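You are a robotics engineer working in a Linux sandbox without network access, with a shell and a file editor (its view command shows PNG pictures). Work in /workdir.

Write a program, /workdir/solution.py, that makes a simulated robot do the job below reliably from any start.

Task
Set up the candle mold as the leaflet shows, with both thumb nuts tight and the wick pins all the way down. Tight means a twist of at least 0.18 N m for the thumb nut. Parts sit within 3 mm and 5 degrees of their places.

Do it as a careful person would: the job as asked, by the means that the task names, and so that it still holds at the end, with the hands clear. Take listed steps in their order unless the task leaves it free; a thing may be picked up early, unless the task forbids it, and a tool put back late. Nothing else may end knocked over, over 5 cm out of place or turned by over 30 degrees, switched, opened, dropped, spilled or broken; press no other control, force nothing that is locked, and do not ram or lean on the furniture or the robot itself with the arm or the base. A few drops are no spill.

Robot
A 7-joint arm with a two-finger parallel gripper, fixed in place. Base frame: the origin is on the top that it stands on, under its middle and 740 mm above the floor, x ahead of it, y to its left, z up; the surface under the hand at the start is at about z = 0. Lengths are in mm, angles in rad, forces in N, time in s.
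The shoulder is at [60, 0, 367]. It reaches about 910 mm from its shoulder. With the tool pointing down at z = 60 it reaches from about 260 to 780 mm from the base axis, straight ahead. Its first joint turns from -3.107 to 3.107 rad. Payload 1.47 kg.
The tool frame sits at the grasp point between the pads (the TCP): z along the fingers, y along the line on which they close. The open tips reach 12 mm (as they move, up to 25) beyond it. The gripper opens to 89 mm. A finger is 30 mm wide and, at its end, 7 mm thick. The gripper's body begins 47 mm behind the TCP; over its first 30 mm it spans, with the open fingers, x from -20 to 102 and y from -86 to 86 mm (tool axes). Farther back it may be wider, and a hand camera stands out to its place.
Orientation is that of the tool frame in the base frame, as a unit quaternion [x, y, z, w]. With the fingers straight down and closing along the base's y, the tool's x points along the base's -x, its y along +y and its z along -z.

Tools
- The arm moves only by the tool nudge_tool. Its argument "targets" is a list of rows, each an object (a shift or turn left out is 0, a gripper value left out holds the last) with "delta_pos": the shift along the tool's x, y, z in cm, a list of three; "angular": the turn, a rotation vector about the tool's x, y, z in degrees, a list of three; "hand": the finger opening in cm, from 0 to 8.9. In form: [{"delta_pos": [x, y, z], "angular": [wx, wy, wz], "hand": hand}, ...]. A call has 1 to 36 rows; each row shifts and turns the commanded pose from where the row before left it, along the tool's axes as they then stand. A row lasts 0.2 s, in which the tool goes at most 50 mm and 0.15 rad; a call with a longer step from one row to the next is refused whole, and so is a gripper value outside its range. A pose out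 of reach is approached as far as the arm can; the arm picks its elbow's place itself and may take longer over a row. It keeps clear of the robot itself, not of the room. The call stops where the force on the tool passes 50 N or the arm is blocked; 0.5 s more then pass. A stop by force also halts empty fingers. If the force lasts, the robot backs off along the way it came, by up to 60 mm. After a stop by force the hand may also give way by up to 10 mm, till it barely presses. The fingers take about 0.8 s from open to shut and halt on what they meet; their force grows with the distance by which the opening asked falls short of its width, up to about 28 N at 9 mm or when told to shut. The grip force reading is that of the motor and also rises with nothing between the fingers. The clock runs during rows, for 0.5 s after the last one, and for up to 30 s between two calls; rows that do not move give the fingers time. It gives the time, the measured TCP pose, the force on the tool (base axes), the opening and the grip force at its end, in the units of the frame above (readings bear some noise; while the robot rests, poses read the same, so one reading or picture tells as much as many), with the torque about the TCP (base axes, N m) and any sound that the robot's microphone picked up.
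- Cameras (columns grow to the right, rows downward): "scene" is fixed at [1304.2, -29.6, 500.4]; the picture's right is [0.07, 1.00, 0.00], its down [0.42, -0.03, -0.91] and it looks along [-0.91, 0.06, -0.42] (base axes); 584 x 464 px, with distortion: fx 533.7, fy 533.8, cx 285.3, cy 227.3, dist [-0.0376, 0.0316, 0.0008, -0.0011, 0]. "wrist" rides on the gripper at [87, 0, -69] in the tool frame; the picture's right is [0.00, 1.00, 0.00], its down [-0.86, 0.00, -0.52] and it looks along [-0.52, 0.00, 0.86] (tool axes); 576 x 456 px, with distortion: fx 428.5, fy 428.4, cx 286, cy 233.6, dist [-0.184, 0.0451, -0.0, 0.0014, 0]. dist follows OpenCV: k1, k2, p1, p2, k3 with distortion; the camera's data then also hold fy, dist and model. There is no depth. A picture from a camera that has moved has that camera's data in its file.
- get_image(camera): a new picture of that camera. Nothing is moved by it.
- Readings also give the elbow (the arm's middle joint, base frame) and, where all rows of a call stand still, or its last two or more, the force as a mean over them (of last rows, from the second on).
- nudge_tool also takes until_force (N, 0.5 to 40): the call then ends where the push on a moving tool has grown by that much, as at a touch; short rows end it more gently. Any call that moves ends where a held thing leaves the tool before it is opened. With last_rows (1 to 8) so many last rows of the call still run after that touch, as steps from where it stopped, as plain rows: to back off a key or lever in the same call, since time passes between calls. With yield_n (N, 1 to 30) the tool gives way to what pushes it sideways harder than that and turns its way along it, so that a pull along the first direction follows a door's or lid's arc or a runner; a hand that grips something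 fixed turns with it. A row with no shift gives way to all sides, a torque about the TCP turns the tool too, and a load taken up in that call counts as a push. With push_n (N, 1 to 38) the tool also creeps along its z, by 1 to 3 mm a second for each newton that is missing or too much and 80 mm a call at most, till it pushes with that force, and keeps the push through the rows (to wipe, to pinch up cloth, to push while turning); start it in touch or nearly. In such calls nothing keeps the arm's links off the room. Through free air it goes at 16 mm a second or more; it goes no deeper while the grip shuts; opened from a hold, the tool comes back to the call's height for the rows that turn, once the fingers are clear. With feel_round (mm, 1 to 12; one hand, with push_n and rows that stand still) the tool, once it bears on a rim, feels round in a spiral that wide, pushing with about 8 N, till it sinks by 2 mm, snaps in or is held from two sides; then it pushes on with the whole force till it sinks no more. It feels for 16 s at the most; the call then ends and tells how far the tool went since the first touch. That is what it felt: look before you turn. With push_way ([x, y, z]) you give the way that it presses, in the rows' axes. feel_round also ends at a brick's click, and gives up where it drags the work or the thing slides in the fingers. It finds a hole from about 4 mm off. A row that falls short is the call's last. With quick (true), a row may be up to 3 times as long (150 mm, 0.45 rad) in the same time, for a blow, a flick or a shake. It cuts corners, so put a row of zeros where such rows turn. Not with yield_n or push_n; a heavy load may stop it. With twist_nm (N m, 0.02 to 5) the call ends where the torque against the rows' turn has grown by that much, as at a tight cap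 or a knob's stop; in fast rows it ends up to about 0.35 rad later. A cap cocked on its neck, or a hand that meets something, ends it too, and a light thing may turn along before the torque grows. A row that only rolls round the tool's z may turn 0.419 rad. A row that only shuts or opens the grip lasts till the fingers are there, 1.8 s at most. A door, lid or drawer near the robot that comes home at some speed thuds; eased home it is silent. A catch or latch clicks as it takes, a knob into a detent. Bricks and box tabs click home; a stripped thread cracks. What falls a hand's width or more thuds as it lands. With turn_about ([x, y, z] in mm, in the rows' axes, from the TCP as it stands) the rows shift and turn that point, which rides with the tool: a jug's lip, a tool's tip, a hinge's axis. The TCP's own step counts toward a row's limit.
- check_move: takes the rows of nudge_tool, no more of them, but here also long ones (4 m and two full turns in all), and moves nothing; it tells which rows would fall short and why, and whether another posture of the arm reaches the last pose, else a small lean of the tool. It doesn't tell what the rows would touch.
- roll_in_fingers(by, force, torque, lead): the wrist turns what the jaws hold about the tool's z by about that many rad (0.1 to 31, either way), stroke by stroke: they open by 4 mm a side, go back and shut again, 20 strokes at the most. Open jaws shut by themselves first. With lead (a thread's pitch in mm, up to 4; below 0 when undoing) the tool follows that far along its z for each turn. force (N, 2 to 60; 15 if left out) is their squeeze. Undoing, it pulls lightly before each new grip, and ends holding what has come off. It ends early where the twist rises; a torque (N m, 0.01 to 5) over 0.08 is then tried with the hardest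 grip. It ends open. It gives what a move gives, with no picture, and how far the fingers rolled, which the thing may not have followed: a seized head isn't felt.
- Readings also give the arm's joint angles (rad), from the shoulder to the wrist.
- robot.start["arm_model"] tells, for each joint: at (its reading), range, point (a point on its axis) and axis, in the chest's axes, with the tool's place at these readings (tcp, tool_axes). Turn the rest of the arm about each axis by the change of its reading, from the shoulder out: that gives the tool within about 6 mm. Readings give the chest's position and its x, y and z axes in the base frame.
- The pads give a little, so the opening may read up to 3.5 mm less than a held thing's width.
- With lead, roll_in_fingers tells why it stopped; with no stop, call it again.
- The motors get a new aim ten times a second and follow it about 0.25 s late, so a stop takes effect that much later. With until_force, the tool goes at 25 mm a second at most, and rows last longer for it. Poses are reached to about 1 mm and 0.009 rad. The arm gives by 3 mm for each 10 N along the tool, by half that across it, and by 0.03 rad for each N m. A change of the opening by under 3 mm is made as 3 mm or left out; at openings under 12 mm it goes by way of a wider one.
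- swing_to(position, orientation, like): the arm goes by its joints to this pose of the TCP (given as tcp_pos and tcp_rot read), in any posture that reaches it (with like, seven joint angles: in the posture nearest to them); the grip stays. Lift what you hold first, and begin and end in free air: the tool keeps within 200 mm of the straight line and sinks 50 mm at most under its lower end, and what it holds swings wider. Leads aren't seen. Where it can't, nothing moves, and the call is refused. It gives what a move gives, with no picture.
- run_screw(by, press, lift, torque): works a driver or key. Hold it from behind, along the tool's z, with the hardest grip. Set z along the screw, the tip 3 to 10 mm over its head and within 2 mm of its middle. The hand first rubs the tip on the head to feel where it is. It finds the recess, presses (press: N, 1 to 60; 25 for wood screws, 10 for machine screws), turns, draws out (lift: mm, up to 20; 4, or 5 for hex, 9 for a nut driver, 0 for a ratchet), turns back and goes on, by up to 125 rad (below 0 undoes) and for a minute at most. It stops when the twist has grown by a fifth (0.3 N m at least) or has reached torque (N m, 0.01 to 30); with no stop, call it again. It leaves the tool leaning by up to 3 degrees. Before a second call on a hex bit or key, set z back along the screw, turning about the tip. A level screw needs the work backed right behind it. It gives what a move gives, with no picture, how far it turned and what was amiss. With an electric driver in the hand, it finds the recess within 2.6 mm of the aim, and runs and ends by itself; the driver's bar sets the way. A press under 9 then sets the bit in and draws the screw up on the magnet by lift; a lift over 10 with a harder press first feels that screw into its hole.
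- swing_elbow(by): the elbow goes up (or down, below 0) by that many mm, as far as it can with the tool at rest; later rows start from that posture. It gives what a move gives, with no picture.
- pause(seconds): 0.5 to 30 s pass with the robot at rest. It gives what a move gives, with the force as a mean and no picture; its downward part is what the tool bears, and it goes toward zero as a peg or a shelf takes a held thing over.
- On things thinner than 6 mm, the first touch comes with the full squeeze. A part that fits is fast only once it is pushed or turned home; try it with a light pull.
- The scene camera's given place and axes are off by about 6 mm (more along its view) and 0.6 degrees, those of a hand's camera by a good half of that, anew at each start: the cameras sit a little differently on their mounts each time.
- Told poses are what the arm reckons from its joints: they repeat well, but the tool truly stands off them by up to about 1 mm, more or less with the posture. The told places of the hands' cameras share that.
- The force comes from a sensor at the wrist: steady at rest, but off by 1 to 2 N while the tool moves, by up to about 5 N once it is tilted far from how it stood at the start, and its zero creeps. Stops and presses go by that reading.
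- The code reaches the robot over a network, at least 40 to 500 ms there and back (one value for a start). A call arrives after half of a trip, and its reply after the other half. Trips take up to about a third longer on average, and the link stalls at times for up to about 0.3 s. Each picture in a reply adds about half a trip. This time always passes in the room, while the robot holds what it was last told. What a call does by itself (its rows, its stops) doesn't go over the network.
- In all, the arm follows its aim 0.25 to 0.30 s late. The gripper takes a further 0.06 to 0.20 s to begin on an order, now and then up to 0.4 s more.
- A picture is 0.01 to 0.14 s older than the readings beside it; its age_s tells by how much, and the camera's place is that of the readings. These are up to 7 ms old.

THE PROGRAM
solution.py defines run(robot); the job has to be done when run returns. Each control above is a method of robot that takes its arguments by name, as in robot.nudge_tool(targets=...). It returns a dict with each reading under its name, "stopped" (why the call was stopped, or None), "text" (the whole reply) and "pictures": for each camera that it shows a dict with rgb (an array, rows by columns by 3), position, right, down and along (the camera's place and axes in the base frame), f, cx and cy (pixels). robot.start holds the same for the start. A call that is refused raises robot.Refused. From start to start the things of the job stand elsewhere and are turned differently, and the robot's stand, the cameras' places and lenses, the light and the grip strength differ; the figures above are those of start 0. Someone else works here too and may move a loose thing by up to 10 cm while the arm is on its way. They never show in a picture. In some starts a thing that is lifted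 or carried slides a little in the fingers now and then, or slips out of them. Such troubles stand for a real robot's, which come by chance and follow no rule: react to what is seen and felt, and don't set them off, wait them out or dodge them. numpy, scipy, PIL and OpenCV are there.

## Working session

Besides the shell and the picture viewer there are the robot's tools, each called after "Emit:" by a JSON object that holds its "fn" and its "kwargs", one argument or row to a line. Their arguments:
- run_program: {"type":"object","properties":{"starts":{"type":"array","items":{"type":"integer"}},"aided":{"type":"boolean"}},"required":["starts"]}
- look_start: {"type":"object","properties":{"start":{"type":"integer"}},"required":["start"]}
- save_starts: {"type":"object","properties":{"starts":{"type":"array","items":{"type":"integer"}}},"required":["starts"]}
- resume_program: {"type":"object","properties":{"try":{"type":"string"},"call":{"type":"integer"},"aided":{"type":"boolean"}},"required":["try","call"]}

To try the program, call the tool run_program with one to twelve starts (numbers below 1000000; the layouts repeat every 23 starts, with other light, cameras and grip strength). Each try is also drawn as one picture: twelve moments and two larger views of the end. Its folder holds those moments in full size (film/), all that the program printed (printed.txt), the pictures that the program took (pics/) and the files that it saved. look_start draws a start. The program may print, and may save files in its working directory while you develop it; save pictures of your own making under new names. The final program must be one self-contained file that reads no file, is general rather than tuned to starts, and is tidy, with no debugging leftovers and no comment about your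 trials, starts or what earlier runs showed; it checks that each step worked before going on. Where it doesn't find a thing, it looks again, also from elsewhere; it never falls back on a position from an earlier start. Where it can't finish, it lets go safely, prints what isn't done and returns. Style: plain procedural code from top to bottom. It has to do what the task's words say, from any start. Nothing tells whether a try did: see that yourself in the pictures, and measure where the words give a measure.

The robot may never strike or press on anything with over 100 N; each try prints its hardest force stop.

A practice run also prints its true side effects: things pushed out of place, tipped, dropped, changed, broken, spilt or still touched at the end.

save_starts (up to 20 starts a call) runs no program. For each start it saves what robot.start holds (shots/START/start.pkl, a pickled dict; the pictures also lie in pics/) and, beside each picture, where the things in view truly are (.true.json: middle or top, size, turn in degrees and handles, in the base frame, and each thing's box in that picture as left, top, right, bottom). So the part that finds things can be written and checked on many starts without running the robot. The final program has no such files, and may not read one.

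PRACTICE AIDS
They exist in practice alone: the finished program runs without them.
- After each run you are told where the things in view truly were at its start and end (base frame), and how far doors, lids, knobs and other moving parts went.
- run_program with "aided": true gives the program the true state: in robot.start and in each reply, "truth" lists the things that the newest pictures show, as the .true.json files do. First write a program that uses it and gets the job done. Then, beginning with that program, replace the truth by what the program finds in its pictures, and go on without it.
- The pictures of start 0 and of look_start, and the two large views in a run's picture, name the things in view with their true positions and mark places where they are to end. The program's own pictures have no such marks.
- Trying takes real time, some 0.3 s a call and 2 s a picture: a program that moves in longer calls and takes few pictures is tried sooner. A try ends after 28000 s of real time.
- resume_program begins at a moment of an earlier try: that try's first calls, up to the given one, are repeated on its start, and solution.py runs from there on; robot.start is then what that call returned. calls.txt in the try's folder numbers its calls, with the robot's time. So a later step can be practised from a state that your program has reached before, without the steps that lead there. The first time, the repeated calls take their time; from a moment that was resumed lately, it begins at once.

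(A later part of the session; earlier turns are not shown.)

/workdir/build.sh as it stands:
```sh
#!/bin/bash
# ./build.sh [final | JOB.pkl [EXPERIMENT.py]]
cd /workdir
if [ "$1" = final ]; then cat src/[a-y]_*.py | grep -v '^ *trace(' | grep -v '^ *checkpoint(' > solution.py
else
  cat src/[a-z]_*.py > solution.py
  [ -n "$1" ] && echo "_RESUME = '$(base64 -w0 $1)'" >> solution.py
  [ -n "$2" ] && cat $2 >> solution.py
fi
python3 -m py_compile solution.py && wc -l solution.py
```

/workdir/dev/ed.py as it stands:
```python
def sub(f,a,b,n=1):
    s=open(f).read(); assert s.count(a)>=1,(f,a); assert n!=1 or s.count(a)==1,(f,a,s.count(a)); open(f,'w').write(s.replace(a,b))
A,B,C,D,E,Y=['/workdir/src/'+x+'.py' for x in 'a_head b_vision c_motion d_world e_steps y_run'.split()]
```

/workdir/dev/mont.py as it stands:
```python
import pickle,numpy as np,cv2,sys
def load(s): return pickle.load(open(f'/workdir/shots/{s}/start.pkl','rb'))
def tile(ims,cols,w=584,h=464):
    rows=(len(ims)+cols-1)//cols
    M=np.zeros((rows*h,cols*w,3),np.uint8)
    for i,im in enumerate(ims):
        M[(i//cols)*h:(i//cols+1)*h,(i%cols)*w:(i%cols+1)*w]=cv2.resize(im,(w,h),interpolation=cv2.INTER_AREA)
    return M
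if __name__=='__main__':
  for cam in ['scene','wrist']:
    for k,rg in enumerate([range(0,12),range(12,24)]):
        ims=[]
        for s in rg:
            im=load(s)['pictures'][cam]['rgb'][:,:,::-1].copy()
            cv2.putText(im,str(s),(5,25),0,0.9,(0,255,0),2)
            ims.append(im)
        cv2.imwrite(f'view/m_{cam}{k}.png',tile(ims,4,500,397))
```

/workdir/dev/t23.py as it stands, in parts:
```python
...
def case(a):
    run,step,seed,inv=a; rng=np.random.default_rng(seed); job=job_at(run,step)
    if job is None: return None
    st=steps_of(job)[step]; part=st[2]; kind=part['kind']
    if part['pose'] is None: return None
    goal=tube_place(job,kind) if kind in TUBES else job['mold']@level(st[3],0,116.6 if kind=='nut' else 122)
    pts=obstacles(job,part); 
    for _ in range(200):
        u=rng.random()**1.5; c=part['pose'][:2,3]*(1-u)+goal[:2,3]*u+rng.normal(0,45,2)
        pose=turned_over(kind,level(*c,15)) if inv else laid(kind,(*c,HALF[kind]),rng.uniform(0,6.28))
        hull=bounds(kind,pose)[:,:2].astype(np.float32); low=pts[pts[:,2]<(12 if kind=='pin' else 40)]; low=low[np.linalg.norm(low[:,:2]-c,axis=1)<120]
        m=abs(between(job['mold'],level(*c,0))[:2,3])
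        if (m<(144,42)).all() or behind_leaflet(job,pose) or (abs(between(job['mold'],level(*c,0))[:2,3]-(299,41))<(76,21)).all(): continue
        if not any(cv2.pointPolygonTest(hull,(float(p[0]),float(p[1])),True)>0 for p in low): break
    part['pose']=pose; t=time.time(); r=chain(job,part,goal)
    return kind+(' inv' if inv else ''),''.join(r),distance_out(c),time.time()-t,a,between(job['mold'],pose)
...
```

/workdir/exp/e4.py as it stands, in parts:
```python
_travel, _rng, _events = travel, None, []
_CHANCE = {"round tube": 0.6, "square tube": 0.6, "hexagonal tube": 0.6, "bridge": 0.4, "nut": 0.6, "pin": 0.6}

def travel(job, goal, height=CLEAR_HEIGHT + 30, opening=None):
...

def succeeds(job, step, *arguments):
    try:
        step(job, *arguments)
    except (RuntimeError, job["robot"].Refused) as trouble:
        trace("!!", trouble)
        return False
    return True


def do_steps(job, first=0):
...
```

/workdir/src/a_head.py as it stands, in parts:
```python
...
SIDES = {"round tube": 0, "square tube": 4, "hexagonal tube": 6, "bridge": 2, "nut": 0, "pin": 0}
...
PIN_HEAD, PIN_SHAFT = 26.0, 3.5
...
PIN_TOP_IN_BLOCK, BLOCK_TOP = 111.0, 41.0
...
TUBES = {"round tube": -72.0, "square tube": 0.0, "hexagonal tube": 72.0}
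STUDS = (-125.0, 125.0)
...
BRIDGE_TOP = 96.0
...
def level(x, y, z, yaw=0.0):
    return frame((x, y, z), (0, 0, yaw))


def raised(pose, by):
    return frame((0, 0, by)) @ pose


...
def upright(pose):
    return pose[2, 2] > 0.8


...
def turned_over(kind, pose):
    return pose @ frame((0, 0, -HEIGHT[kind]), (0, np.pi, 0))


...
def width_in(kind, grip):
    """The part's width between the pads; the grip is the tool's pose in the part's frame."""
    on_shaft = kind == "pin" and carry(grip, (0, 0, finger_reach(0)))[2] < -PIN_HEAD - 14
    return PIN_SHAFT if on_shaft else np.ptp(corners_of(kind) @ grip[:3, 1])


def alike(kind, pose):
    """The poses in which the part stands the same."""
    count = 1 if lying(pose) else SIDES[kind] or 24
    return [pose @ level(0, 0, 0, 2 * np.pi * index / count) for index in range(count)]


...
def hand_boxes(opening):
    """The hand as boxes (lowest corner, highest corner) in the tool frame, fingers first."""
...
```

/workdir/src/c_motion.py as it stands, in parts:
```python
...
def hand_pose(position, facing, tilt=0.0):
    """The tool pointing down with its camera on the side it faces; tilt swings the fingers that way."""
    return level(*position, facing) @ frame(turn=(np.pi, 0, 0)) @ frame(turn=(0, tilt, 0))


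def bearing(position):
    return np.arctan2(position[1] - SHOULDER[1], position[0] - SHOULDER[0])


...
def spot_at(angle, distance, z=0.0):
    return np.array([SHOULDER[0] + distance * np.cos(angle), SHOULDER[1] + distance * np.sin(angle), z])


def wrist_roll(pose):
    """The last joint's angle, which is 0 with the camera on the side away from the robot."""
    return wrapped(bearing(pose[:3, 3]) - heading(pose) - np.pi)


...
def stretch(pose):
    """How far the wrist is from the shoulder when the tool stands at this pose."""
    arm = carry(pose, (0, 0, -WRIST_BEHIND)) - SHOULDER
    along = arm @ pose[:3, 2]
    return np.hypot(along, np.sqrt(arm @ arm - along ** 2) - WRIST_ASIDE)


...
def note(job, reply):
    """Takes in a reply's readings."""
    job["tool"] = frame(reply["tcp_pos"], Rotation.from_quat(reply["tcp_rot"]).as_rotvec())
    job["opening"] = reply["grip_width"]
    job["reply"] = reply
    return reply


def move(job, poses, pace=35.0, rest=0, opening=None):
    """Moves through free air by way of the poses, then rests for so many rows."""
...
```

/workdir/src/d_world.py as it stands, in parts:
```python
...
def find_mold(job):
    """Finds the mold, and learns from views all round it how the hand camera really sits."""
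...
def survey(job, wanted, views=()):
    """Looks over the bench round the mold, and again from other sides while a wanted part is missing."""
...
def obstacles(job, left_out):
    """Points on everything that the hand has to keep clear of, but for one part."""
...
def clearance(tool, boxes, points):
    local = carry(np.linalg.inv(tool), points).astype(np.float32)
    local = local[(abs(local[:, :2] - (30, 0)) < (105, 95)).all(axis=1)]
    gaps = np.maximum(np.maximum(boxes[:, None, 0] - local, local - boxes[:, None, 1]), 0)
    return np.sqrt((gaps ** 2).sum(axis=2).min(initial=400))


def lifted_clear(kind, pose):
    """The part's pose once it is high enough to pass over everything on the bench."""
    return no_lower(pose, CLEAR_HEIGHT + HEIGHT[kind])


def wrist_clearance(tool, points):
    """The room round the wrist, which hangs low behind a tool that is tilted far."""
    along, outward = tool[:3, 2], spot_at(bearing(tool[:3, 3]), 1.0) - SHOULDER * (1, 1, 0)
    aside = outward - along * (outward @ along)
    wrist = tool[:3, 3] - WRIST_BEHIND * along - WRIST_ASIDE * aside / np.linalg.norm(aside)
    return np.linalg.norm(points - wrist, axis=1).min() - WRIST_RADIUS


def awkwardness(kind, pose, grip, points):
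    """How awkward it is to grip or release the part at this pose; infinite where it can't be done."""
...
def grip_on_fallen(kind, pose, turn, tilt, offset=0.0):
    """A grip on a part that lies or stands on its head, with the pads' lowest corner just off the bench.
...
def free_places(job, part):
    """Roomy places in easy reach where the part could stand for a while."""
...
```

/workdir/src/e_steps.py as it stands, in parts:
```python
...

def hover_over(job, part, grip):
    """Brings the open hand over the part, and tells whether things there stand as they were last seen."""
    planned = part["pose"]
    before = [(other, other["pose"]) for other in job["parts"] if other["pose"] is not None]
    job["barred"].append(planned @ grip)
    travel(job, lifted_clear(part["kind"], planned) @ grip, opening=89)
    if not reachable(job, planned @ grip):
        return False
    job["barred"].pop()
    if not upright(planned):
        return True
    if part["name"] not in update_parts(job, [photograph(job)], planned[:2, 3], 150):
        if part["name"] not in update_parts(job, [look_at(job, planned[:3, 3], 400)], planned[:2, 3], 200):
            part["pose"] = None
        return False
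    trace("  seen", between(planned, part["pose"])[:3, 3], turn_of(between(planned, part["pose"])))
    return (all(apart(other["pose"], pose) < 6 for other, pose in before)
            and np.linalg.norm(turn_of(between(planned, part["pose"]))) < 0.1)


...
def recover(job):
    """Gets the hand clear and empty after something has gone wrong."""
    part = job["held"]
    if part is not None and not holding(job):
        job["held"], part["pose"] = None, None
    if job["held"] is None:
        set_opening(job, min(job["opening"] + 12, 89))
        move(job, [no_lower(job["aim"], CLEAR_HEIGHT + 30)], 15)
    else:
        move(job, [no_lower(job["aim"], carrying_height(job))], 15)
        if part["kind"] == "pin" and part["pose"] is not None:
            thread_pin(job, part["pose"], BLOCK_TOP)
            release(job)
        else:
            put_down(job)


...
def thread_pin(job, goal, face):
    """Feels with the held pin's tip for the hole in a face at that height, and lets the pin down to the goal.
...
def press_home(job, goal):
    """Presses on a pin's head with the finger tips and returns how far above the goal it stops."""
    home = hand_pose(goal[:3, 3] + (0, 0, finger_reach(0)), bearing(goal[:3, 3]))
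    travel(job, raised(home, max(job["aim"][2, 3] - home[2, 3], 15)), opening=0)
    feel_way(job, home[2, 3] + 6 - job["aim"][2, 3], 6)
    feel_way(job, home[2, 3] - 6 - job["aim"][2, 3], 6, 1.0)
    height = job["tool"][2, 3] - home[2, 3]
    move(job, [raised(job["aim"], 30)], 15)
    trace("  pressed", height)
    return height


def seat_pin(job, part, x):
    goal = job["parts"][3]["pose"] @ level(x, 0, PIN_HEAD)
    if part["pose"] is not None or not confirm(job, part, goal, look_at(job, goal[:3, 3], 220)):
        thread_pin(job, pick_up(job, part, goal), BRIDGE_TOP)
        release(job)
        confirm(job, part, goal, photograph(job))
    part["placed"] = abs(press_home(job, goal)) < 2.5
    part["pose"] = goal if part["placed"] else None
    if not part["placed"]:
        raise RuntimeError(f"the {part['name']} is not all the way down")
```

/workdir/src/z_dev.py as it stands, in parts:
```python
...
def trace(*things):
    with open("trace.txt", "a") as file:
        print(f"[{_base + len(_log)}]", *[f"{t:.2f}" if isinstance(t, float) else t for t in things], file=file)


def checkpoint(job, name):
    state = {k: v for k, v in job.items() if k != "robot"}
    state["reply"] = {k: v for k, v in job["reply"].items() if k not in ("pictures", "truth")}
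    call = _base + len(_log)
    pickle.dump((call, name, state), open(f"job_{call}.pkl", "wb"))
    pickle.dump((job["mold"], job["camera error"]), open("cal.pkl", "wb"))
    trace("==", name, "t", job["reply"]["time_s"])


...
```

View /workdir/view/a.png

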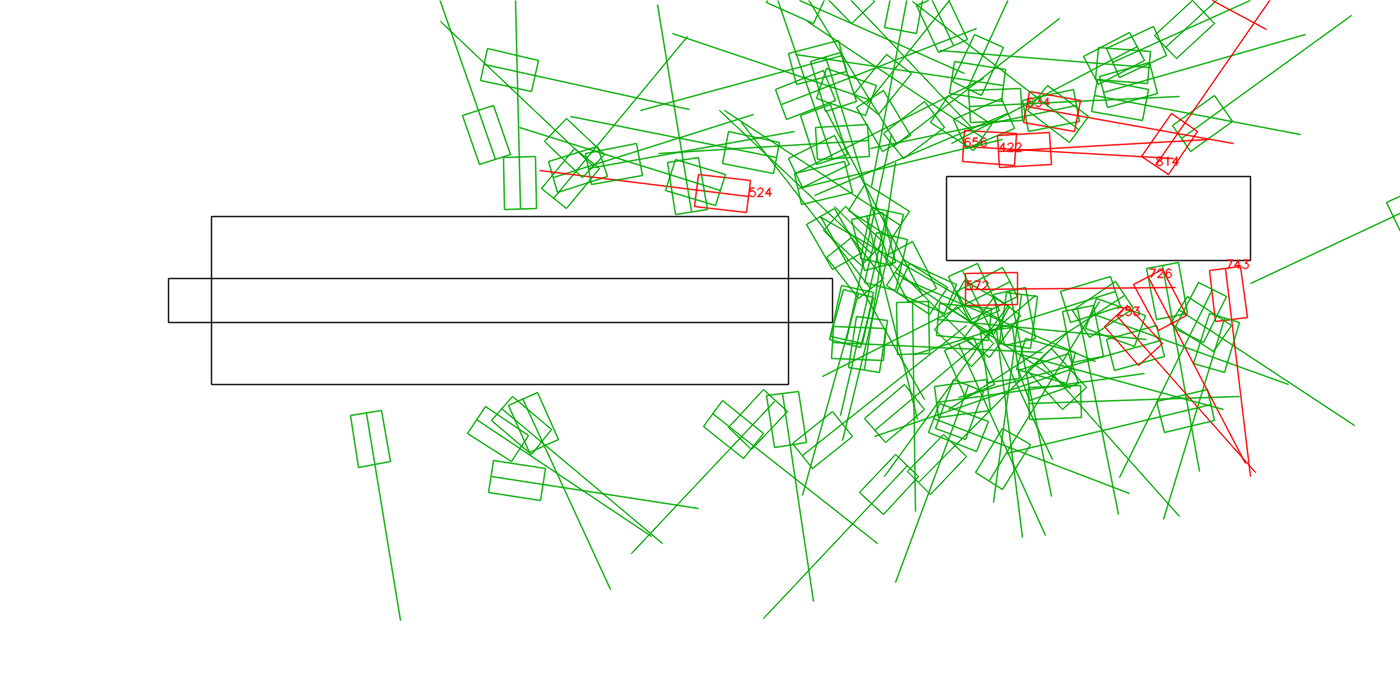

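```bash
cd /workdir && cat > /tmp/e.py <<'EOF'
exec(open('/workdir/dev/ed.py').read())
sub(E,'''def hover_over(job, part, grip):''','''def in_bridge(part):
    return part["kind"] == "pin" and part["pose"][2, 3] > BRIDGE_TOP + PIN_HEAD


def hover_over(job, part, grip):''')
sub(E,'''    if not upright(planned):
        return True
''','''    if not upright(planned) or in_bridge(part):
        return True
''')
sub(E,'''            thread_pin(job, part["pose"], BLOCK_TOP)
''','''            thread_pin(job, part["pose"], BRIDGE_TOP if in_bridge(part) else BLOCK_TOP)
''')
sub(E,'''    part["placed"] = abs(press_home(job, goal)) < 2.5
    part["pose"] = goal if part["placed"] else None
    if not part["placed"]:
        raise''','''    height = press_home(job, goal)
    part["placed"] = bool(abs(height) < 2.5)
    part["pose"] = goal if part["placed"] else raised(goal, height) if height > 0 else None
    if not part["placed"]:
        raise''')
sub(E,'''    travel(job, raised(home, max(job["aim"][2, 3] - home[2, 3], 15)), opening=0)
''','''    travel(job, raised(home, max(job["aim"][2, 3] - home[2, 3], 45)), opening=0)
''')
open(Y,'w').write('''

# ---------------------------------------------------------------- the job

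def look_round(job):
    angle = bearing(job["tool"][:3, 3])
    travel(job, hand_pose(spot_at(angle, 420, 380), angle), 380)
    survey(job, job["parts"], find_mold(job))


def step_back(job):
    move(job, [raised(job["aim"], 60)])


def steps_of(job):
    tubes, bridge, nuts, pins = job["parts"][:3], job["parts"][3], job["parts"][4:6], job["parts"][6:]
    steps = [("finding the parts", look_round), ("making room for the tubes", make_room, bridge)]
    steps += [(f"standing the {tube['name']} on its plug", seat_tube, tube) for tube in tubes]
    steps += [("laying the bridge over the studs", seat_bridge, bridge)]
    steps += [(f"starting the {nut['name']} on its stud", start_nut, nut, x) for nut, x in zip(nuts, STUDS)]
    steps += [("tightening the nuts", tighten_nuts, *nuts)]
    steps += [(f"pushing the {pin['name']} down", seat_pin, pin, x) for pin, x in zip(pins, TUBES.values())]
    return steps + [("taking the hand away", step_back)]


def succeeds(job, step, *arguments):
    try:
        step(job, *arguments)
    except (RuntimeError, job["robot"].Refused) as trouble:
        print(f"Trouble: {trouble}")
        trace("!!", trouble)
        return False
    return True


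def persevere(job, step, *arguments):
    """Tries a step again and again, getting the hand clear in between; tells whether it worked in the end."""
    for _ in range(6):
        if succeeds(job, step, *arguments):
            return True
        if not any(succeeds(job, recover) for _ in range(3)):
            break
    return False


def run(robot):
    names = [*TUBES, "bridge", "first nut", "second nut", "first pin", "second pin", "third pin"]
    parts = [{"name": name, "kind": name if name in SIDES else name.split()[1], "pose": None, "placed": False}
             for name in names]
    job = {"robot": robot, "camera error": np.eye(4), "parts": parts, "held": None, "leaflet": None,
           "block": [], "barred": []}
    note(job, robot.start)
    job["aim"] = job["tool"]
    steps = steps_of(job)
    for index, (_, *step) in enumerate(steps):
        checkpoint(job, index - 1)
        if not persevere(job, *step):
            succeeds(job, let_go)
            print("Not done: " + "; ".join(name for name, *_ in steps[index:]))
            return
    print("The mold is set up.")
''')
sub('/workdir/src/z_dev.py','''def checkpoint(job, name):
''','''def do_steps(job, first):
    steps = steps_of(job)[1:]
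    for index in range(first, len(steps)):
        checkpoint(job, index)
        if not persevere(job, *steps[index][1:]):
            succeeds(job, let_go)
            print("Not done", steps[index][0])
            return
    print("The mold is set up.")


def checkpoint(job, name):
    if name < 0:
        return
''')
sub('/workdir/dev/t23.py','steps_of(job)[step]','steps_of(job)[step+1]')
s=open('/workdir/exp/e4.py').read()
s=s[:s.index('def succeeds(')]+'''def persevere(job, step, *arguments):
    if _hopeless:
        return True
    for _ in range(4):
        if succeeds(job, step, *arguments):
            return True
        if not any(succeeds(job, recover) for _ in range(3)):
            break
    part = arguments[0]
    trace("## FAILED", part["name"])
    print("FAILED", part["name"])
    succeeds(job, let_go)
    part["placed"], part["pose"] = True, level(2000, 2000, 100)
    if part["kind"] not in ("pin", "nut"):
        _hopeless.append(1)
    return True


_hopeless = []


def print(*things, **named):
    import builtins
    if named or not str(things[0]).startswith("Trouble"):
        builtins.print(*things, **named)
'''
s=s.replace('{"round tube": 0.6, "square tube": 0.6, "hexagonal tube": 0.6, "bridge": 0.4, "nut": 0.6, "pin": 0.6}','{"round tube": 0.0, "square tube": 0.0, "hexagonal tube": 0.0, "bridge": 0.0, "nut": 0.7, "pin": 0.7}')
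open('/workdir/exp/e4.py','w').write(s)
EOF
python3 /tmp/e.py && ./build.sh final
```

```text
1590 solution.py
```

Emit:
{"fn": "run_program", "kwargs": {
  "starts": [100,101,102,103]
}}

```text
start 100: the program ran to its end; ended at 863 s after 324 calls; force stops 0; side effects: none; picture: runs/022_start100/film.png
truly, at the start (base frame, mm): round mold tube middle [248.0, 764.0, 33.0], turned 138.0 degrees; square mold tube middle [105.0, 708.0, 33.0], turned -81.0 degrees; hexagonal mold tube middle [347.0, 568.0, 33.0], turned -167.0 degrees; wick bridge middle [65.0, 435.0, 7.0], turned -61.0 degrees; wick pin middle [284.0, 253.0, 59.0], turned -90.0 degrees; wick pin middle [283.0, 201.0, 59.0], turned -90.0 degrees; wick pin middle [284.0, 148.0, 59.0], turned -90.0 degrees; thumb nut middle [327.0, 432.0, 8.0], turned 113.0 degrees; thumb nut middle [341.0, 155.0, 8.0], turned 54.0 degrees
truly, at the end (base frame, mm): round mold tube middle [243.0, 572.0, 49.0], turned 137.0 degrees; square mold tube middle [243.0, 500.0, 49.0], turned -90.0 degrees; hexagonal mold tube middle [243.0, 428.0, 49.0], turned -150.0 degrees; wick bridge middle [243.0, 501.0, 89.0], turned -90.0 degrees; wick pin middle [242.0, 429.0, 69.0], turned -77.0 degrees; wick pin middle [243.0, 573.0, 69.0], turned -55.0 degrees; wick pin middle [243.0, 501.0, 69.0], turned -59.0 degrees; thumb nut middle [243.0, 625.0, 103.0], turned 156.0 degrees; thumb nut middle [243.0, 375.0, 103.0], turned 136.0 degrees; leaflet middle [572.0, 546.0, 133.0], turned -90.0 degrees
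Trouble: the fingers did not close on the hexagonal tube
Trouble: the hand met something on its way to the second nut
The mold is set up.

start 101: the program ran to its end; ended at 1082 s after 435 calls; force stops 0; side effects: none; picture: runs/022_start101/film.png
truly, at the start (base frame, mm): round mold tube middle [251.0, 142.0, 33.0], turned -100.0 degrees; square mold tube middle [229.0, 255.0, 33.0], turned -76.0 degrees; hexagonal mold tube middle [267.0, 17.0, 33.0], turned 91.0 degrees; wick bridge middle [465.0, 4.0, 7.0], turned 1.0 degrees; wick pin middle [697.0, 134.0, 59.0], turned 0.0 degrees; wick pin middle [749.0, 133.0, 59.0], turned 0.0 degrees; wick pin middle [802.0, 134.0, 59.0], turned 0.0 degrees; thumb nut middle [693.0, 33.0, 8.0], turned -120.0 degrees; thumb nut middle [667.0, -45.0, 8.0], turned 123.0 degrees
truly, at the end (base frame, mm): round mold tube middle [378.0, 93.0, 49.0], turned -101.0 degrees; square mold tube middle [450.0, 93.0, 49.0], turned -90.0 degrees; hexagonal mold tube middle [522.0, 93.0, 49.0], turned 120.0 degrees; wick bridge middle [450.0, 93.0, 89.0], turned 0.0 degrees; wick pin middle [378.0, 93.0, 69.0], turned -2.0 degrees; wick pin middle [450.0, 93.0, 69.0], turned 0.0 degrees; wick pin middle [522.0, 94.0, 69.0], turned 0.0 degrees; thumb nut middle [575.0, 93.0, 103.0], turned -43.0 degrees; thumb nut middle [325.0, 93.0, 103.0], turned 148.0 degrees; leaflet middle [465.0, 411.0, 133.0], turned 3.0 degrees
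truly, parts that move: kitchen scale tare button slides from 0 (shut) to 2 (open) mm: -0 at the start, -0 to -0 on the way, -0 at the end
Trouble: a move was stopped: stopped in row 4: the held thing left the tool; the commanded pose is now the measured one
The mold is set up.

start 102: the program ran to its end; ended at 981 s after 379 calls; force stops 0; side effects: none; picture: runs/022_start102/film.png
truly, at the start (base frame, mm): round mold tube middle [336.0, 309.0, 33.0], turned 135.0 degrees; square mold tube middle [104.0, 342.0, 33.0], turned -59.0 degrees; hexagonal mold tube middle [214.0, 316.0, 33.0], turned 70.0 degrees; wick bridge middle [303.0, -30.0, 7.0], turned -161.0 degrees; wick pin middle [597.0, 234.0, 59.0], turned 0.0 degrees; wick pin middle [649.0, 233.0, 59.0], turned 0.0 degrees; wick pin middle [702.0, 234.0, 59.0], turned 0.0 degrees; thumb nut middle [717.0, 82.0, 8.0], turned 179.0 degrees; thumb nut middle [426.0, 287.0, 8.0], turned 59.0 degrees; leaflet middle [431.0, 481.0, 133.0], turned 5.0 degrees
truly, at the end (base frame, mm): round mold tube middle [278.0, 193.0, 49.0], turned 143.0 degrees; square mold tube middle [350.0, 193.0, 49.0], turned 180.0 degrees; hexagonal mold tube middle [422.0, 193.0, 49.0], turned 60.0 degrees; wick bridge middle [350.0, 193.0, 89.0], turned 180.0 degrees; wick pin middle [350.0, 192.0, 69.0], turned 10.0 degrees; wick pin middle [278.0, 193.0, 69.0], turned 30.0 degrees; wick pin middle [422.0, 192.0, 69.0], turned 13.0 degrees; thumb nut middle [475.0, 193.0, 103.0], turned -118.0 degrees; thumb nut middle [225.0, 193.0, 103.0], turned 86.0 degrees; leaflet middle [431.0, 481.0, 133.0], turned 5.0 degrees
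Trouble: the fingers did not close on the round tube
The mold is set up.

start 103: the program ran to its end; ended at 1251 s after 422 calls; force stops 0; side effects: none; picture: runs/022_start103/film.png
truly, at the start (base frame, mm): round mold tube middle [118.0, 276.0, 33.0], turned 87.0 degrees; square mold tube middle [84.0, 363.0, 33.0], turned -82.0 degrees; hexagonal mold tube middle [243.0, 378.0, 33.0], turned -137.0 degrees; wick bridge middle [497.0, 116.0, 7.0], turned 6.0 degrees; wick pin middle [597.0, 334.0, 59.0], turned 0.0 degrees; wick pin middle [649.0, 333.0, 59.0], turned 0.0 degrees; wick pin middle [702.0, 334.0, 59.0], turned 0.0 degrees; thumb nut middle [664.0, 398.0, 8.0], turned 32.0 degrees; thumb nut middle [563.0, 195.0, 8.0], turned -125.0 degrees
truly, at the end (base frame, mm): round mold tube middle [278.0, 293.0, 49.0], turned 57.0 degrees; square mold tube middle [350.0, 293.0, 49.0], turned 180.0 degrees; hexagonal mold tube middle [422.0, 293.0, 49.0], turned 120.0 degrees; wick bridge middle [350.0, 294.0, 89.0], turned 0.0 degrees; wick pin middle [278.0, 294.0, 69.0], turned 18.0 degrees; wick pin middle [422.0, 294.0, 69.0], turned 12.0 degrees; wick pin middle [349.0, 293.0, 69.0], turned 2.0 degrees; thumb nut middle [225.0, 293.0, 103.0], turned 133.0 degrees; thumb nut middle [475.0, 293.0, 103.0], turned -154.0 degrees; leaflet middle [351.0, 577.0, 133.0], turned 1.0 degrees
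truly, parts that move: kitchen scale tare button slides from 0 (shut) to 2 (open) mm: -0 at the start, -0 to -0 on the way, -0 at the end
Trouble: the nuts do not come tight on the bridge
The mold is set up.
```

```bash
cd /workdir && ls runs/022_start103 runs/022_start103/pics | head -30 && grep -n "roll_in" runs/022_start103/calls.txt | cut -c1-330
```

```text
runs/022_start103:
calls.txt
film
film.png
pics
printed.txt
solution.py

runs/022_start103/pics:
000_scene.json
000_scene.png
000_wrist.json
000_wrist.png
008_wrist.json
008_wrist.png
012_wrist.json
012_wrist.png
014_wrist.json
014_wrist.png
017_wrist.json
017_wrist.png
019_wrist.json
019_wrist.png
026_wrist.json
026_wrist.png
029_wrist.json
029_wrist.png
033_wrist.json
033_wrist.png
037_wrist.json
188:188 419.6 s roll_in_fingers
189:189 467.6 s roll_in_fingers
197:197 541.9 s roll_in_fingers
198:198 601.8 s roll_in_fingers
206:206 649.2 s roll_in_fingers
214:214 688.0 s roll_in_fingers
222:222 724.2 s roll_in_fingers
230:230 750.4 s roll_in_fingers
238:238 788.4 s roll_in_fingers
246:246 814.6 s roll_in_fingers
254:254 859.6 s roll_in_fingers
262:262 884.2 s roll_in_fingers
270:270 921.5 s roll_in_fingers
278:278 947.6 s roll_in_fingers
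287:287 984.7 s roll_in_fingers
295:295 1009.4 s roll_in_fingers
303:303 1036.4 s roll_in_fingers
```

View /workdir/runs/022_start103/film.png

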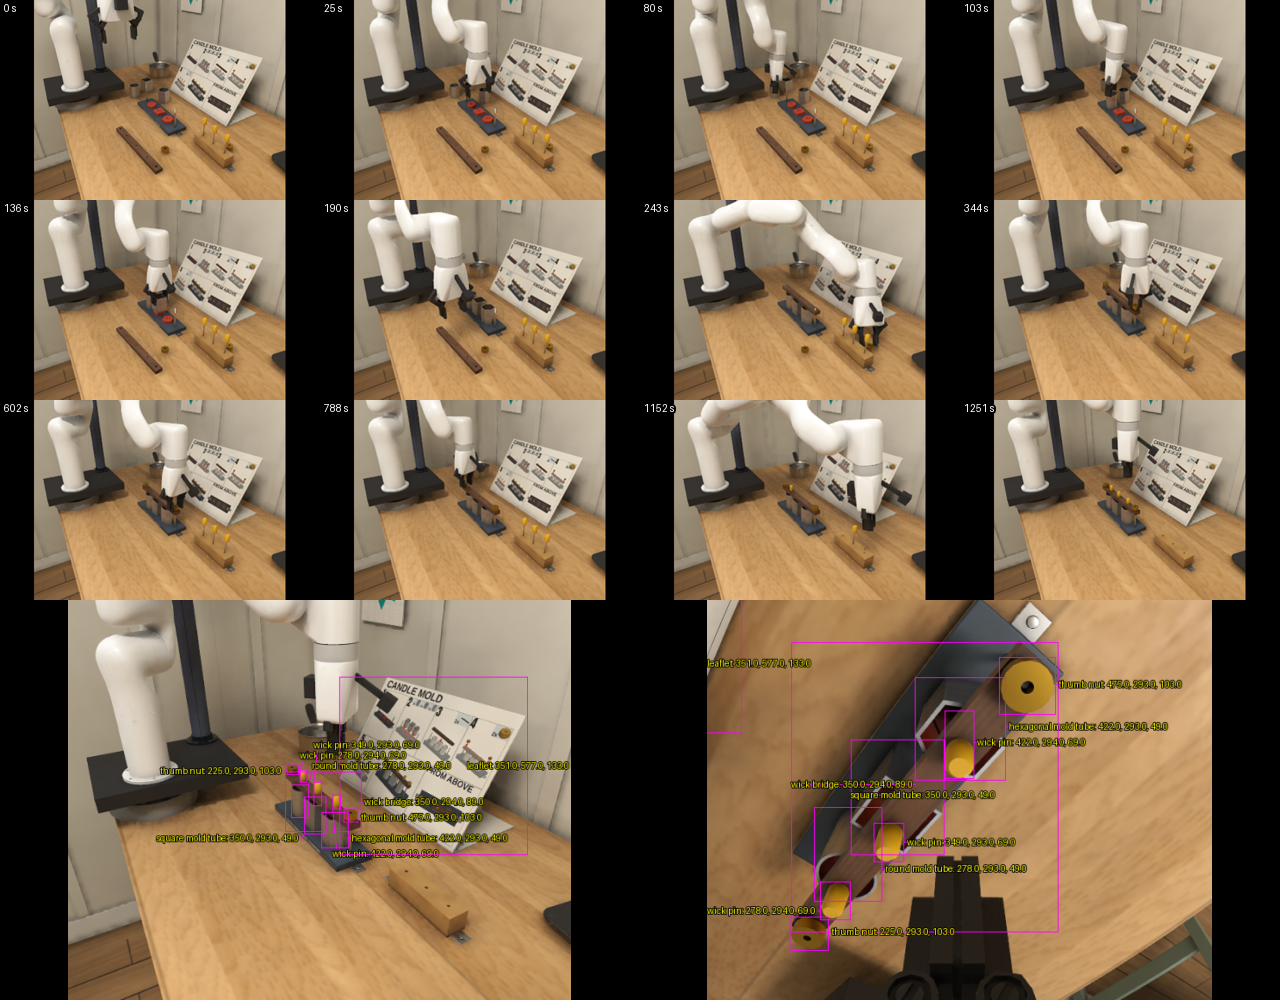

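```bash
cd /workdir && cp solution.py fallback_final_022.py && ./build.sh
```

```text
1693 solution.py
```

Emit:
{"fn": "run_program", "kwargs": {
  "starts": [103,100],
  "aided": true
}}

```text
start 103: the program ran to its end; ended at 977 s after 367 calls; force stops 0; side effects: none; picture: runs/023_start103/film.png
truly, at the start (base frame, mm): round mold tube middle [118.0, 276.0, 33.0], turned 87.0 degrees; square mold tube middle [84.0, 363.0, 33.0], turned -82.0 degrees; hexagonal mold tube middle [243.0, 378.0, 33.0], turned -137.0 degrees; wick bridge middle [497.0, 116.0, 7.0], turned 6.0 degrees; wick pin middle [597.0, 334.0, 59.0], turned 0.0 degrees; wick pin middle [649.0, 333.0, 59.0], turned 0.0 degrees; wick pin middle [702.0, 334.0, 59.0], turned 0.0 degrees; thumb nut middle [664.0, 398.0, 8.0], turned 32.0 degrees; thumb nut middle [563.0, 195.0, 8.0], turned -125.0 degrees
truly, at the end (base frame, mm): round mold tube middle [278.0, 293.0, 49.0], turned 57.0 degrees; square mold tube middle [350.0, 293.0, 49.0], turned -180.0 degrees; hexagonal mold tube middle [422.0, 293.0, 49.0], turned 120.0 degrees; wick bridge middle [350.0, 293.0, 89.0], turned 0.0 degrees; wick pin middle [279.0, 294.0, 69.0], turned 42.0 degrees; wick pin middle [351.0, 293.0, 69.0], turned 12.0 degrees; wick pin middle [423.0, 293.0, 69.0], turned 15.0 degrees; thumb nut middle [475.0, 293.0, 103.0], turned -78.0 degrees; thumb nut middle [225.0, 293.0, 103.0], turned -89.0 degrees; leaflet middle [351.0, 577.0, 133.0], turned 1.0 degrees
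truly, parts that move: kitchen scale tare button slides from 0 (shut) to 2 (open) mm: -0 at the start, -0 to -0 on the way, -0 at the end
Trouble: the fingers did not close on the first nut
The mold is set up.
cpu 26 calls 367 pictures 70

start 100: the program ran to its end; ended at 1109 s after 484 calls; force stops 1, the hardest at 50 N; side effects: none; picture: runs/023_start100/film.png
truly, at the start (base frame, mm): round mold tube middle [248.0, 764.0, 33.0], turned 138.0 degrees; square mold tube middle [105.0, 708.0, 33.0], turned -81.0 degrees; hexagonal mold tube middle [347.0, 568.0, 33.0], turned -167.0 degrees; wick bridge middle [65.0, 435.0, 7.0], turned -61.0 degrees; wick pin middle [284.0, 253.0, 59.0], turned -90.0 degrees; wick pin middle [283.0, 201.0, 59.0], turned -90.0 degrees; wick pin middle [284.0, 148.0, 59.0], turned -90.0 degrees; thumb nut middle [327.0, 432.0, 8.0], turned 113.0 degrees; thumb nut middle [341.0, 155.0, 8.0], turned 54.0 degrees
truly, at the end (base frame, mm): round mold tube middle [243.0, 572.0, 49.0], turned 138.0 degrees; square mold tube middle [243.0, 500.0, 49.0], turned -90.0 degrees; hexagonal mold tube middle [243.0, 428.0, 49.0], turned -150.0 degrees; wick bridge middle [243.0, 501.0, 89.0], turned -90.0 degrees; wick pin middle [243.0, 573.0, 69.0], turned -69.0 degrees; wick pin middle [243.0, 501.0, 69.0], turned -55.0 degrees; wick pin middle [243.0, 429.0, 69.0], turned -90.0 degrees; thumb nut middle [243.0, 625.0, 103.0], turned 21.0 degrees; thumb nut middle [243.0, 375.0, 103.0], turned -166.0 degrees; leaflet middle [572.0, 546.0, 133.0], turned -90.0 degrees
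truly, parts that move: kitchen scale tare button slides from 0 (shut) to 2 (open) mm: -0 at the start, -0 to -0 on the way, -0 at the end
Trouble: the hand met something on its way to the square tube
Trouble: a move was stopped: stopped in row 4: the held thing left the tool; the commanded pose is now the measured one
Trouble: the first nut could not be picked up
The mold is set up.
cpu 44 calls 484 pictures 84
```

```bash
cd /workdir && grep -h "rolled\|nut at\|!!" runs/023_start103/trace.txt | cut -c1-260; echo; grep -h -B12 -A8 "met something" runs/023_start100/trace.txt | cut -c1-220
```

```text
[128] !! the fingers did not close on the first nut
[160]   nut at [-2.21 -0.6 ] 6.06 0.92
[202]   nut at [-0.27 -0.53] 6.03 0.80
[206]   rolled 18.33 7 None [225.  293.3 128.1] 444.10
[207]   rolled 10.07 5 None [225.  293.3 126.4] 492.20
[210]   nut at [-2.18 -0.58] 1.47 0.84
[215]   rolled 19.02 7 None [474.7 293.2 127.3] 566.70
[216]   rolled 12.88 6 None [475.8 293.4 125.3] 625.40
[219]   nut at [-0.41 -0.88] 1.32 0.88
[224]   rolled 7.80 5 the twist at the wrist rose to the torque asked for [225.3 293.7 125.1] 672.70
[227]   nut at [-2.17 -0.66] 0.41 0.83
[232]   rolled 3.73 4 the twist at the wrist rose to the torque asked for [474.1 293.8 123.4] 712.10
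[235]   nut at [-0.17 -0.7 ] 0.50 0.79
[240]   rolled 0.63 2 the twist at the wrist rose to the torque asked for [225.6 293.7 124.2] 737.10
[243]   nut at [-2.06 -0.78] 0.61 0.87
[248]   rolled 0.79 2 the twist at the wrist rose to the torque asked for [474.9 293.5 124.6] 761.60
[251]   nut at [-0.31 -0.69] 0.71 0.79

[29]   plan round tube 1.34 tilt 0.42 0.42 at [-2.5   0.   -6.23] rolls 0.02 -0.05
[32]   check every row is in reach
[33]   seen [-0.72 -0.05  0.  ] [-0.  0.  0.]
[38]   gripped 49.70 moved [ 0.1  -0.23  0.69] fit 0.85
[43]   in hand 0.77
[47]   in hand 0.92
[47]   seat 0 0 0.59 [-0.2, -0.3, 0.5]
[51]   confirm round tube [ 0.36 -0.15  1.2 ] 0.47 fit 1.00 1.00
[51] == 2 t 85.20
[51]   plan square tube 0.53 tilt 0.15 0.15 at [-0.98  0.   -7.96] rolls -0.22 -0.35
[54]   check every row is in reach
[55]   seen [-0.75 -0.16  0.  ] [ 0.  0. -0.]
[57] !! the hand met something on its way to the square tube
[59]   plan square tube 0.97 tilt 0.00 0.00 at [ 0.    0.   -9.95] rolls 1.36 -0.35
[62]   check every row is in reach
[63]   found square tube [ 35.93 726.56] 6.22
[63]   seen [-66.72  27.03  -0.  ] [ 0.    0.   -0.04]
[63]   plan square tube 0.51 tilt 0.15 0.15 at [-0.98  0.   -7.96] rolls -0.08 -0.35
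[66]   check every row is in reach
[67]   seen [-0.29 -0.2   0.  ] [-0.  0. -0.]
[72]   gripped 46.70 moved [-0.08 -0.51  0.45] fit 0.84
```

```bash
cd /workdir && awk '/== 5 /,/== 6 /' runs/023_start100/trace.txt | cut -c1-230; python3 - <<'EOF'
import pickle
L=pickle.load(open('/workdir/runs/023_start100/log.pkl','rb'))
for i,(n,a,r) in enumerate(L):
    if r.get('stopped') and 'twist' not in r['stopped'] and 'until_force' not in a: print(i,n,r['stopped'],r['tcp_pos'],r['ft_force'])
    if 'until_force' in a and r.get('stopped') and abs(max(r['ft_force'],key=abs))>15: print(i,n,r['stopped'],r['tcp_pos'],r['ft_force'])
EOF
```

```text
[130] == 5 t 210.10
[130]   plan first nut 0.68 tilt 0.00 0.00 at [ 0.    0.   12.32] rolls 0.69 -0.02
[133]   check every row is in reach
[134]   seen [0.53 0.05 0.  ] [-0.  0.  0.]
[138]   regrip 26.90 0.39
[142]   gripped 25.30 moved [0.72 0.34 0.52] fit 0.93
[144] !! a move was stopped: stopped in row 4: the held thing left the tool; the commanded pose is now the measured one
[149]   nut at [-0.96  0.25] 10.47 0.15
[162]   found first nut [364.36 396.69] -11.65
[162]   plan first nut 0.59 tilt 0.00 0.00 at [ 0.    0.   12.32] rolls 0.07 -0.02
[165]   check every row is in reach
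[170]   plan first nut 0.59 tilt 0.00 0.00 at [ 0.    0.   12.32] rolls 0.07 -0.02
[173]   check every row is in reach
[178]   plan first nut 0.59 tilt 0.00 0.00 at [ 0.    0.   12.32] rolls 0.07 -0.02
[181]   check every row is in reach
[186]   plan first nut 0.59 tilt 0.00 0.00 at [ 0.    0.   12.32] rolls 0.07 -0.02
[189]   check every row is in reach
[194]   plan first nut 0.59 tilt -0.00 0.00 at [ 0.    0.   12.32] rolls 0.07 -0.02
[197]   check every row is in reach
[202]   plan first nut 0.59 tilt 0.00 0.00 at [ 0.    0.   12.32] rolls 0.07 -0.02
[205]   check every row is in reach
[210]   plan first nut 0.59 tilt 0.00 0.00 at [ 0.    0.   12.32] rolls 0.07 -0.02
[213]   check every row is in reach
[218]   plan first nut 0.59 tilt 0.00 0.00 at [ 0.    0.   12.32] rolls 0.07 -0.02
[221]   check every row is in reach
[222]   seen [ 0.93 -0.38 -0.  ] [ 0.  0. -0.]
[226]   regrip 26.90 0.39
[230]   gripped 24.80 moved [ -2.53   0.01 -14.9 ] fit 0.82
[236]   put down True 0.30 tilt -0.00 roll -0.03 at [ 73.73 502.16   0.  ] [-0. -0. -1.] [1.501, 0.684, 0.038, 2.063, -0.07, 0.398, 0.023]
[239]   plan first nut inf
[239]   plan first nut inf
[239]   plan first nut inf
[239]   plan first nut 0.01 tilt -0.00 -0.00 at [  0.    -0.   -29.84] rolls -0.03 -0.03
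[242]   check every row is in reach
[246]   gripped fallen 24.80 [0.07 0.54 0.56] [1.518, 0.672, 0.023, 2.073, -0.047, 0.398, 0.007]
[252]   put down True 0.00 tilt -0.00 roll -0.03 at [ 73.81 552.16   0.  ] [-0. -0. -1.] [1.513, 0.777, 0.035, 1.857, -0.056, 0.51, 0.014]
[255]   plan first nut inf
[255]   plan first nut inf
[255]   plan first nut 3.66 tilt 1.15 -0.42 at [-16.58   0.03 -25.14] rolls 1.58 0.44
[256]   arc -0.00 -0.03 to 1.15 1.58 552.17 531.67
[259]   check every row is in reach
[263]   gripped fallen 24.80 [ 2.17 -0.16  1.26] [1.869, 1.204, 0.108, 1.335, -1.126, 1.482, 2.611]
[269]   put down True -0.94 tilt -0.42 roll 0.49 at [ -4.06 545.36  13.5 ] [-0.38 -0.92  0.  ] [1.522, 1.107, 0.124, 1.194, 0.061, 1.23, 0.391]
[272] !! the first nut could not be picked up
[277]   close look 1 first nut [ -1.19 552.29  13.5 ] 0.00
[280]   close look 2 first nut [ -1.19 552.29  13.5 ] 0.82 [ -1.5  553.99  12.76] [-0.38 -0.93 -0.01]
[280]   plan first nut inf
[280]   plan first nut 5.06 tilt -0.55 1.03 at [-17.74   0.04   6.37] rolls -2.63 1.63
[281]   arc 0.00 1.12 to -0.55 -2.63 545.02 368.33
[284]   check every row is in reach
[288]   gripped fallen 24.80 [ 0.2  -0.41 -1.01] [1.429, 0.75, 0.267, 2.018, -1.915, 0.405, -0.908]
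[291]   arc -0.55 -2.63 to 1.03 1.63 552.98 535.60
[295]   put down True 4.56 tilt 1.03 roll 1.62 at [ 48.81 552.21  15.  ] [0. 0. 1.] [1.876, 1.15, 0.115, 1.368, -1.051, 1.398, 2.588]
[298]   plan first nut 0.58 tilt 0.00 0.00 at [ 0.    0.   12.32] rolls 0.02 -0.02
[301]   check every row is in reach
[302]   seen [ 1.04 -1.66  0.  ] [ 0.  0. -0.]
[307]   gripped 24.80 moved [-0.43 -0.11  0.05] fit 0.91
[312]   in hand 0.80
[314]   nut turned [-0.27  1.19  5.45] [-1.3, -5.2, 3.9] None
[315]   nut pulled True 5.55 [-1.1, -4.3, -4.0]
[319]   nut at [-0.85 -0.54] 5.63 0.99
[319] == 6 t 517.50
143 nudge_tool stopped in row 4: the held thing left the tool; the commanded pose is now the measured one [327.4, 433.7, 161.6] [0.1, -0.2, -0.1]
337 nudge_tool stopped in row 11: the force on the tool passed its limit at 50 N (the readings are from after the stop); the commanded pose is now the measured one [244.1, 375.6, 133.0] [2.8, -1.2, 1.9]
```

```bash
cd /workdir && awk '/== 6 /,/== 8 /' runs/023_start100/trace.txt | cut -c1-230; python3 - <<'EOF'
import pickle,glob
L=pickle.load(open('/workdir/runs/023_start100/log.pkl','rb'))
for i in range(333,345):
    n,a,r=L[i]; print(i,n,{k:(len(v) if k=='targets' else v) for k,v in a.items()},r.get('tcp_pos'),r.get('ft_force'),r.get('ft_torque'),r.get('grip_width'),r.get('stopped'))
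print(L[337][2]['text'][:900])
import collections
for f in sorted(glob.glob('/workdir/runs/0[12]*/log.pkl')):
    L=pickle.load(open(f,'rb'))
    for i,(n,a,r) in enumerate(L):
        if r.get('stopped') and 'passed its limit' in r['stopped']: print(f,i,n,[k for k in a],r['stopped'][:70],r['tcp_pos'])
EOF
```

```text
[319] == 6 t 517.50
[319]   plan second nut 1.10 tilt -0.00 0.00 at [ 0.    0.   12.32] rolls 0.51 0.07
[322]   check every row is in reach
[323]   seen [ 0.44 -0.45  0.  ] [ 0.  0. -0.]
[327]   regrip 26.50 -0.22
[331]   gripped 24.80 moved [-0.36  1.09  0.1 ] fit 0.85
[336]   in hand 0.93
[338]   nut turned [-1.14  1.69  7.91] [2.8, -1.2, 1.9] stopped in row 11: the force on the tool passed its limit at 50 N (the readings are from after the stop); the commanded pose is now the measured one
[339]   nut pulled False 21.71 [0.3, -0.6, -0.3]
[342]   in hand 0.15
[342]   slid? [ 0.4  -1.56 -1.71] [-0.88 -6.39  0.04] 0.83
[344]   nut turned [ 2.33 -0.1   7.71] [0.3, -1.0, 3.3] None
[345]   nut pulled False 20.21 [0.0, -0.4, -0.5]
[348]   in hand 0.83
[350]   nut turned [-0.15  1.75  5.71] [-5.0, -1.6, 4.1] None
[351]   nut pulled True 5.71 [-3.2, 0.6, 0.4]
[355]   nut at [-1.41  0.9 ] 5.52 0.99
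[355] == 7 t 581.90
[359]   rolled 18.85 7 None [243.1 625.9 127.8] 651.10
[360]   rolled 9.55 5 None [243.7 625.6 127.5] 698.90
[363]   nut at [-0.84  0.17] 1.50 1.00
[368]   rolled 18.85 7 None [243.7 375.6 127. ] 771.40
[369]   rolled 13.05 6 None [243.3 375.4 124.7] 830.70
[372]   nut at [-1.48  1.13] 0.99 1.00
[377]   rolled 7.52 5 the twist at the wrist rose to the torque asked for [243.6 625.9 124.7] 877.50
[380]   nut at [-0.88  0.24] 0.59 1.00
[385]   rolled 3.18 4 the twist at the wrist rose to the torque asked for [243.3 375.8 124.7] 911.80
[388]   nut at [-1.15  1.34] 0.33 1.00
[393]   rolled 0.77 2 the twist at the wrist rose to the torque asked for [243.2 624.8 124.7] 935.80
[396]   nut at [-0.45 -0.19] -0.37 0.96
[401]   rolled 0.37 2 the twist at the wrist rose to the torque asked for [243.  375.6 124.5] 958.70
[404]   nut at [-1.38  1.22] 0.38 0.99
[404] == 8 t 961.90
333 swing_to {'position': [243.66059382095273, 377.68148195006086, 165.09998718764484], 'like': [1.118181320622497, 0.0, 0.0, 2.2, 0.0, 0.9, -1.397655459756252], 'orientation': [0.30779518911163145, 0.9514500094787114, -0.002161492119211072, 0.0005735629989933939]} [243.6, 378.3, 165.4] [0.1, -0.7, -0.3] [0.06, 0.01, 0.0] 24.8 None
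334 nudge_tool {'targets': 4} [243.3, 377.8, 146.9] [0.3, -0.7, -0.1] [0.06, 0.04, 0.01] 24.8 None
335 get_image {'camera': 'wrist'} None None None None None
336 nudge_tool {'targets': 5} [243.2, 377.9, 135.4] [0.4, -0.2, -0.2] [0.0, 0.05, 0.01] 24.8 None
337 nudge_tool {'targets': 18, 'turn_about': [-0.3208664273525983, -0.6847584660085602, 0.0], 'push_n': 4} [244.1, 375.6, 133.0] [2.8, -1.2, 1.9] [-0.02, 0.04, -0.16] 25.5 stopped in row 11: the force on the tool passed its limit at 50 N (the readings are from after the stop); the commanded pose is now the measured one
338 nudge_tool {'targets': 14, 'until_force': 11} [243.1, 375.7, 146.8] [0.3, -0.6, -0.3] [0.05, 0.04, 0.0] 24.8 None
339 swing_to {'position': [243.66059382095273, 377.68148195006086, 147.09998718764484], 'like': [1.118181320622497, 0.0, 0.0, 2.2, 0.0, 0.9, -1.397655459756252], 'orientation': [0.30779518911163145, 0.9514500094787114, -0.002161492119211072, 0.0005735629989933939]} [243.2, 377.8, 147.1] [0.0, -0.3, -0.1] [0.01, 0.0, 0.0] 24.8 None
340 nudge_tool {'targets': 3} [243.3, 377.8, 147.1] [0.1, -0.4, -0.2] [0.02, 0.0, 0.01] 24.8 None
341 get_image {'camera': 'wrist'} None None None None None
342 nudge_tool {'targets': 5} [241.4, 377.1, 137.4] [0.1, -0.5, -0.5] [0.04, 0.01, 0.01] 24.8 None
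343 nudge_tool {'targets': 18, 'turn_about': [0.08269888298267603, 0.8838214624881289, 0.0], 'push_n': 4} [241.8, 379.4, 134.5] [0.3, -1.0, 3.3] [0.0, 0.0, 0.01] 24.8 None
344 nudge_tool {'targets': 14, 'until_force': 11} [242.2, 379.2, 147.0] [0.0, -0.4, -0.5] [0.02, -0.02, 0.0] 24.8 None
time_s: 549.6
tcp_pos: [244.1, 375.6, 133.0]
tcp_rot: [0.56, 0.828, -0.009, 0.0]
ft_force: [2.8, -1.2, 1.9]
ft_torque: [-0.02, 0.04, -0.16]
grip_width: 25.5
gripper_force: 22.2
joint angles: [1.08, 0.209, 0.033, 2.424, -0.007, 0.525, -0.834]
elbow: [111.1, 100.1, 643.0]
joints allow a turn about the tool's z of: [4.363, -2.967]
chest position: [-0.1, -0.0, 367.1]
chest axes: [[1.0, 0.0, 0.0], [0.0, 1.0, 0.0], [0.0, 0.0, 1.0]]
stops so far: 1, the hardest at 50 N
stopped in row 11: the force on the tool passed its limit at 50 N (the readings are from after the stop); the commanded pose is now the measured one
/workdir/runs/023_start100/log.pkl 337 nudge_tool ['targets', 'turn_about', 'push_n'] stopped in row 11: the force on the tool passed its limit at 50 N (the [244.1, 375.6, 133.0]
```

```bash
cd /workdir && cat > /tmp/e.py <<'EOF'
exec(open('/workdir/dev/ed.py').read())
sub(E,'''            part["pose"] = None
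        return False
    trace("  seen"''','''            part["pose"] = None
            return False
        travel(job, lifted_clear(part["kind"], planned) @ grip)
    trace("  seen"''')
EOF
python3 /tmp/e.py; cat > dev/t26.py <<'EOF'
from lib import *
c,n,job=pickle.load(open('runs/023_start100/job_130.pkl','rb'))
part=job['parts'][4]; part['pose']=turned_over('nut',level(73.7,502.2,15))
pts=obstacles(job,part)
print([p[:2,3] for p in free_places(job,part)])
for tilt in (0.8,1.0,1.15):
  for t in alike('nut',part['pose']):
    g=grip_on_fallen('nut',t,0,tilt); tool=t@g
    w=width_in('nut',g); boxes=np.vstack([hand_boxes(w)[:2], hand_boxes(w + 11)])
    heights = tool[2, 3] + (boxes * tool[2, :3]).min(axis=1).sum(axis=1)
for t in alike('nut',part['pose']):
    g=grip_on_fallen('nut',part['pose'],0,1.15); tool=t@g
    w=width_in('nut',g); boxes=np.vstack([hand_boxes(w)[:2], hand_boxes(w + 11)])
    heights = tool[2, 3] + (boxes * tool[2, :3]).min(axis=1).sum(axis=1)
    print(round(wrist_roll(tool),2),round(awkwardness('nut',t,g,pts),2),round(stretch(tool)),round(clearance(tool,boxes,pts),1),round(wrist_clearance(tool,pts)),heights[6:].min().round(1))
EOF
python3 dev/t26.py
```

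```text
[array([ 73.73, 502.16]), array([ 73.81, 552.16]), array([ 73.64, 452.16]), array([ 23.73, 502.25])]
1.58 2.45 527 20.0 158 17.6
1.84 3.0 582 20.0 224 17.6
2.1 3.82 631 20.0 287 17.6
2.35 inf 673 20.0 307 17.6
2.61 inf 705 20.0 271 17.6
2.86 inf 725 20.0 216 17.6
3.12 inf 733 20.0 142 17.6
-2.91 inf 728 20.0 65 17.6
-2.66 inf 710 10.7 14 17.6
-2.41 inf 680 0.0 4 17.6
-2.15 inf 640 0.0 14 17.6
-1.89 inf 592 0.0 17 17.6
-1.63 inf 539 0.0 5 17.6
-1.37 inf 483 0.0 -18 17.6
-1.1 inf 429 0.0 -8 17.6
-0.84 inf 382 0.0 17 17.6
-0.57 inf 350 2.7 -23 17.6
-0.3 inf 337 0.0 -39 17.6
-0.03 inf 338 0.0 -42 17.6
0.24 inf 336 0.0 -39 17.6
0.51 inf 345 1.1 -26 17.6
0.78 inf 374 20.0 1 17.6
1.05 3.36 418 20.0 42 17.6
1.31 2.91 471 20.0 95 17.6
```

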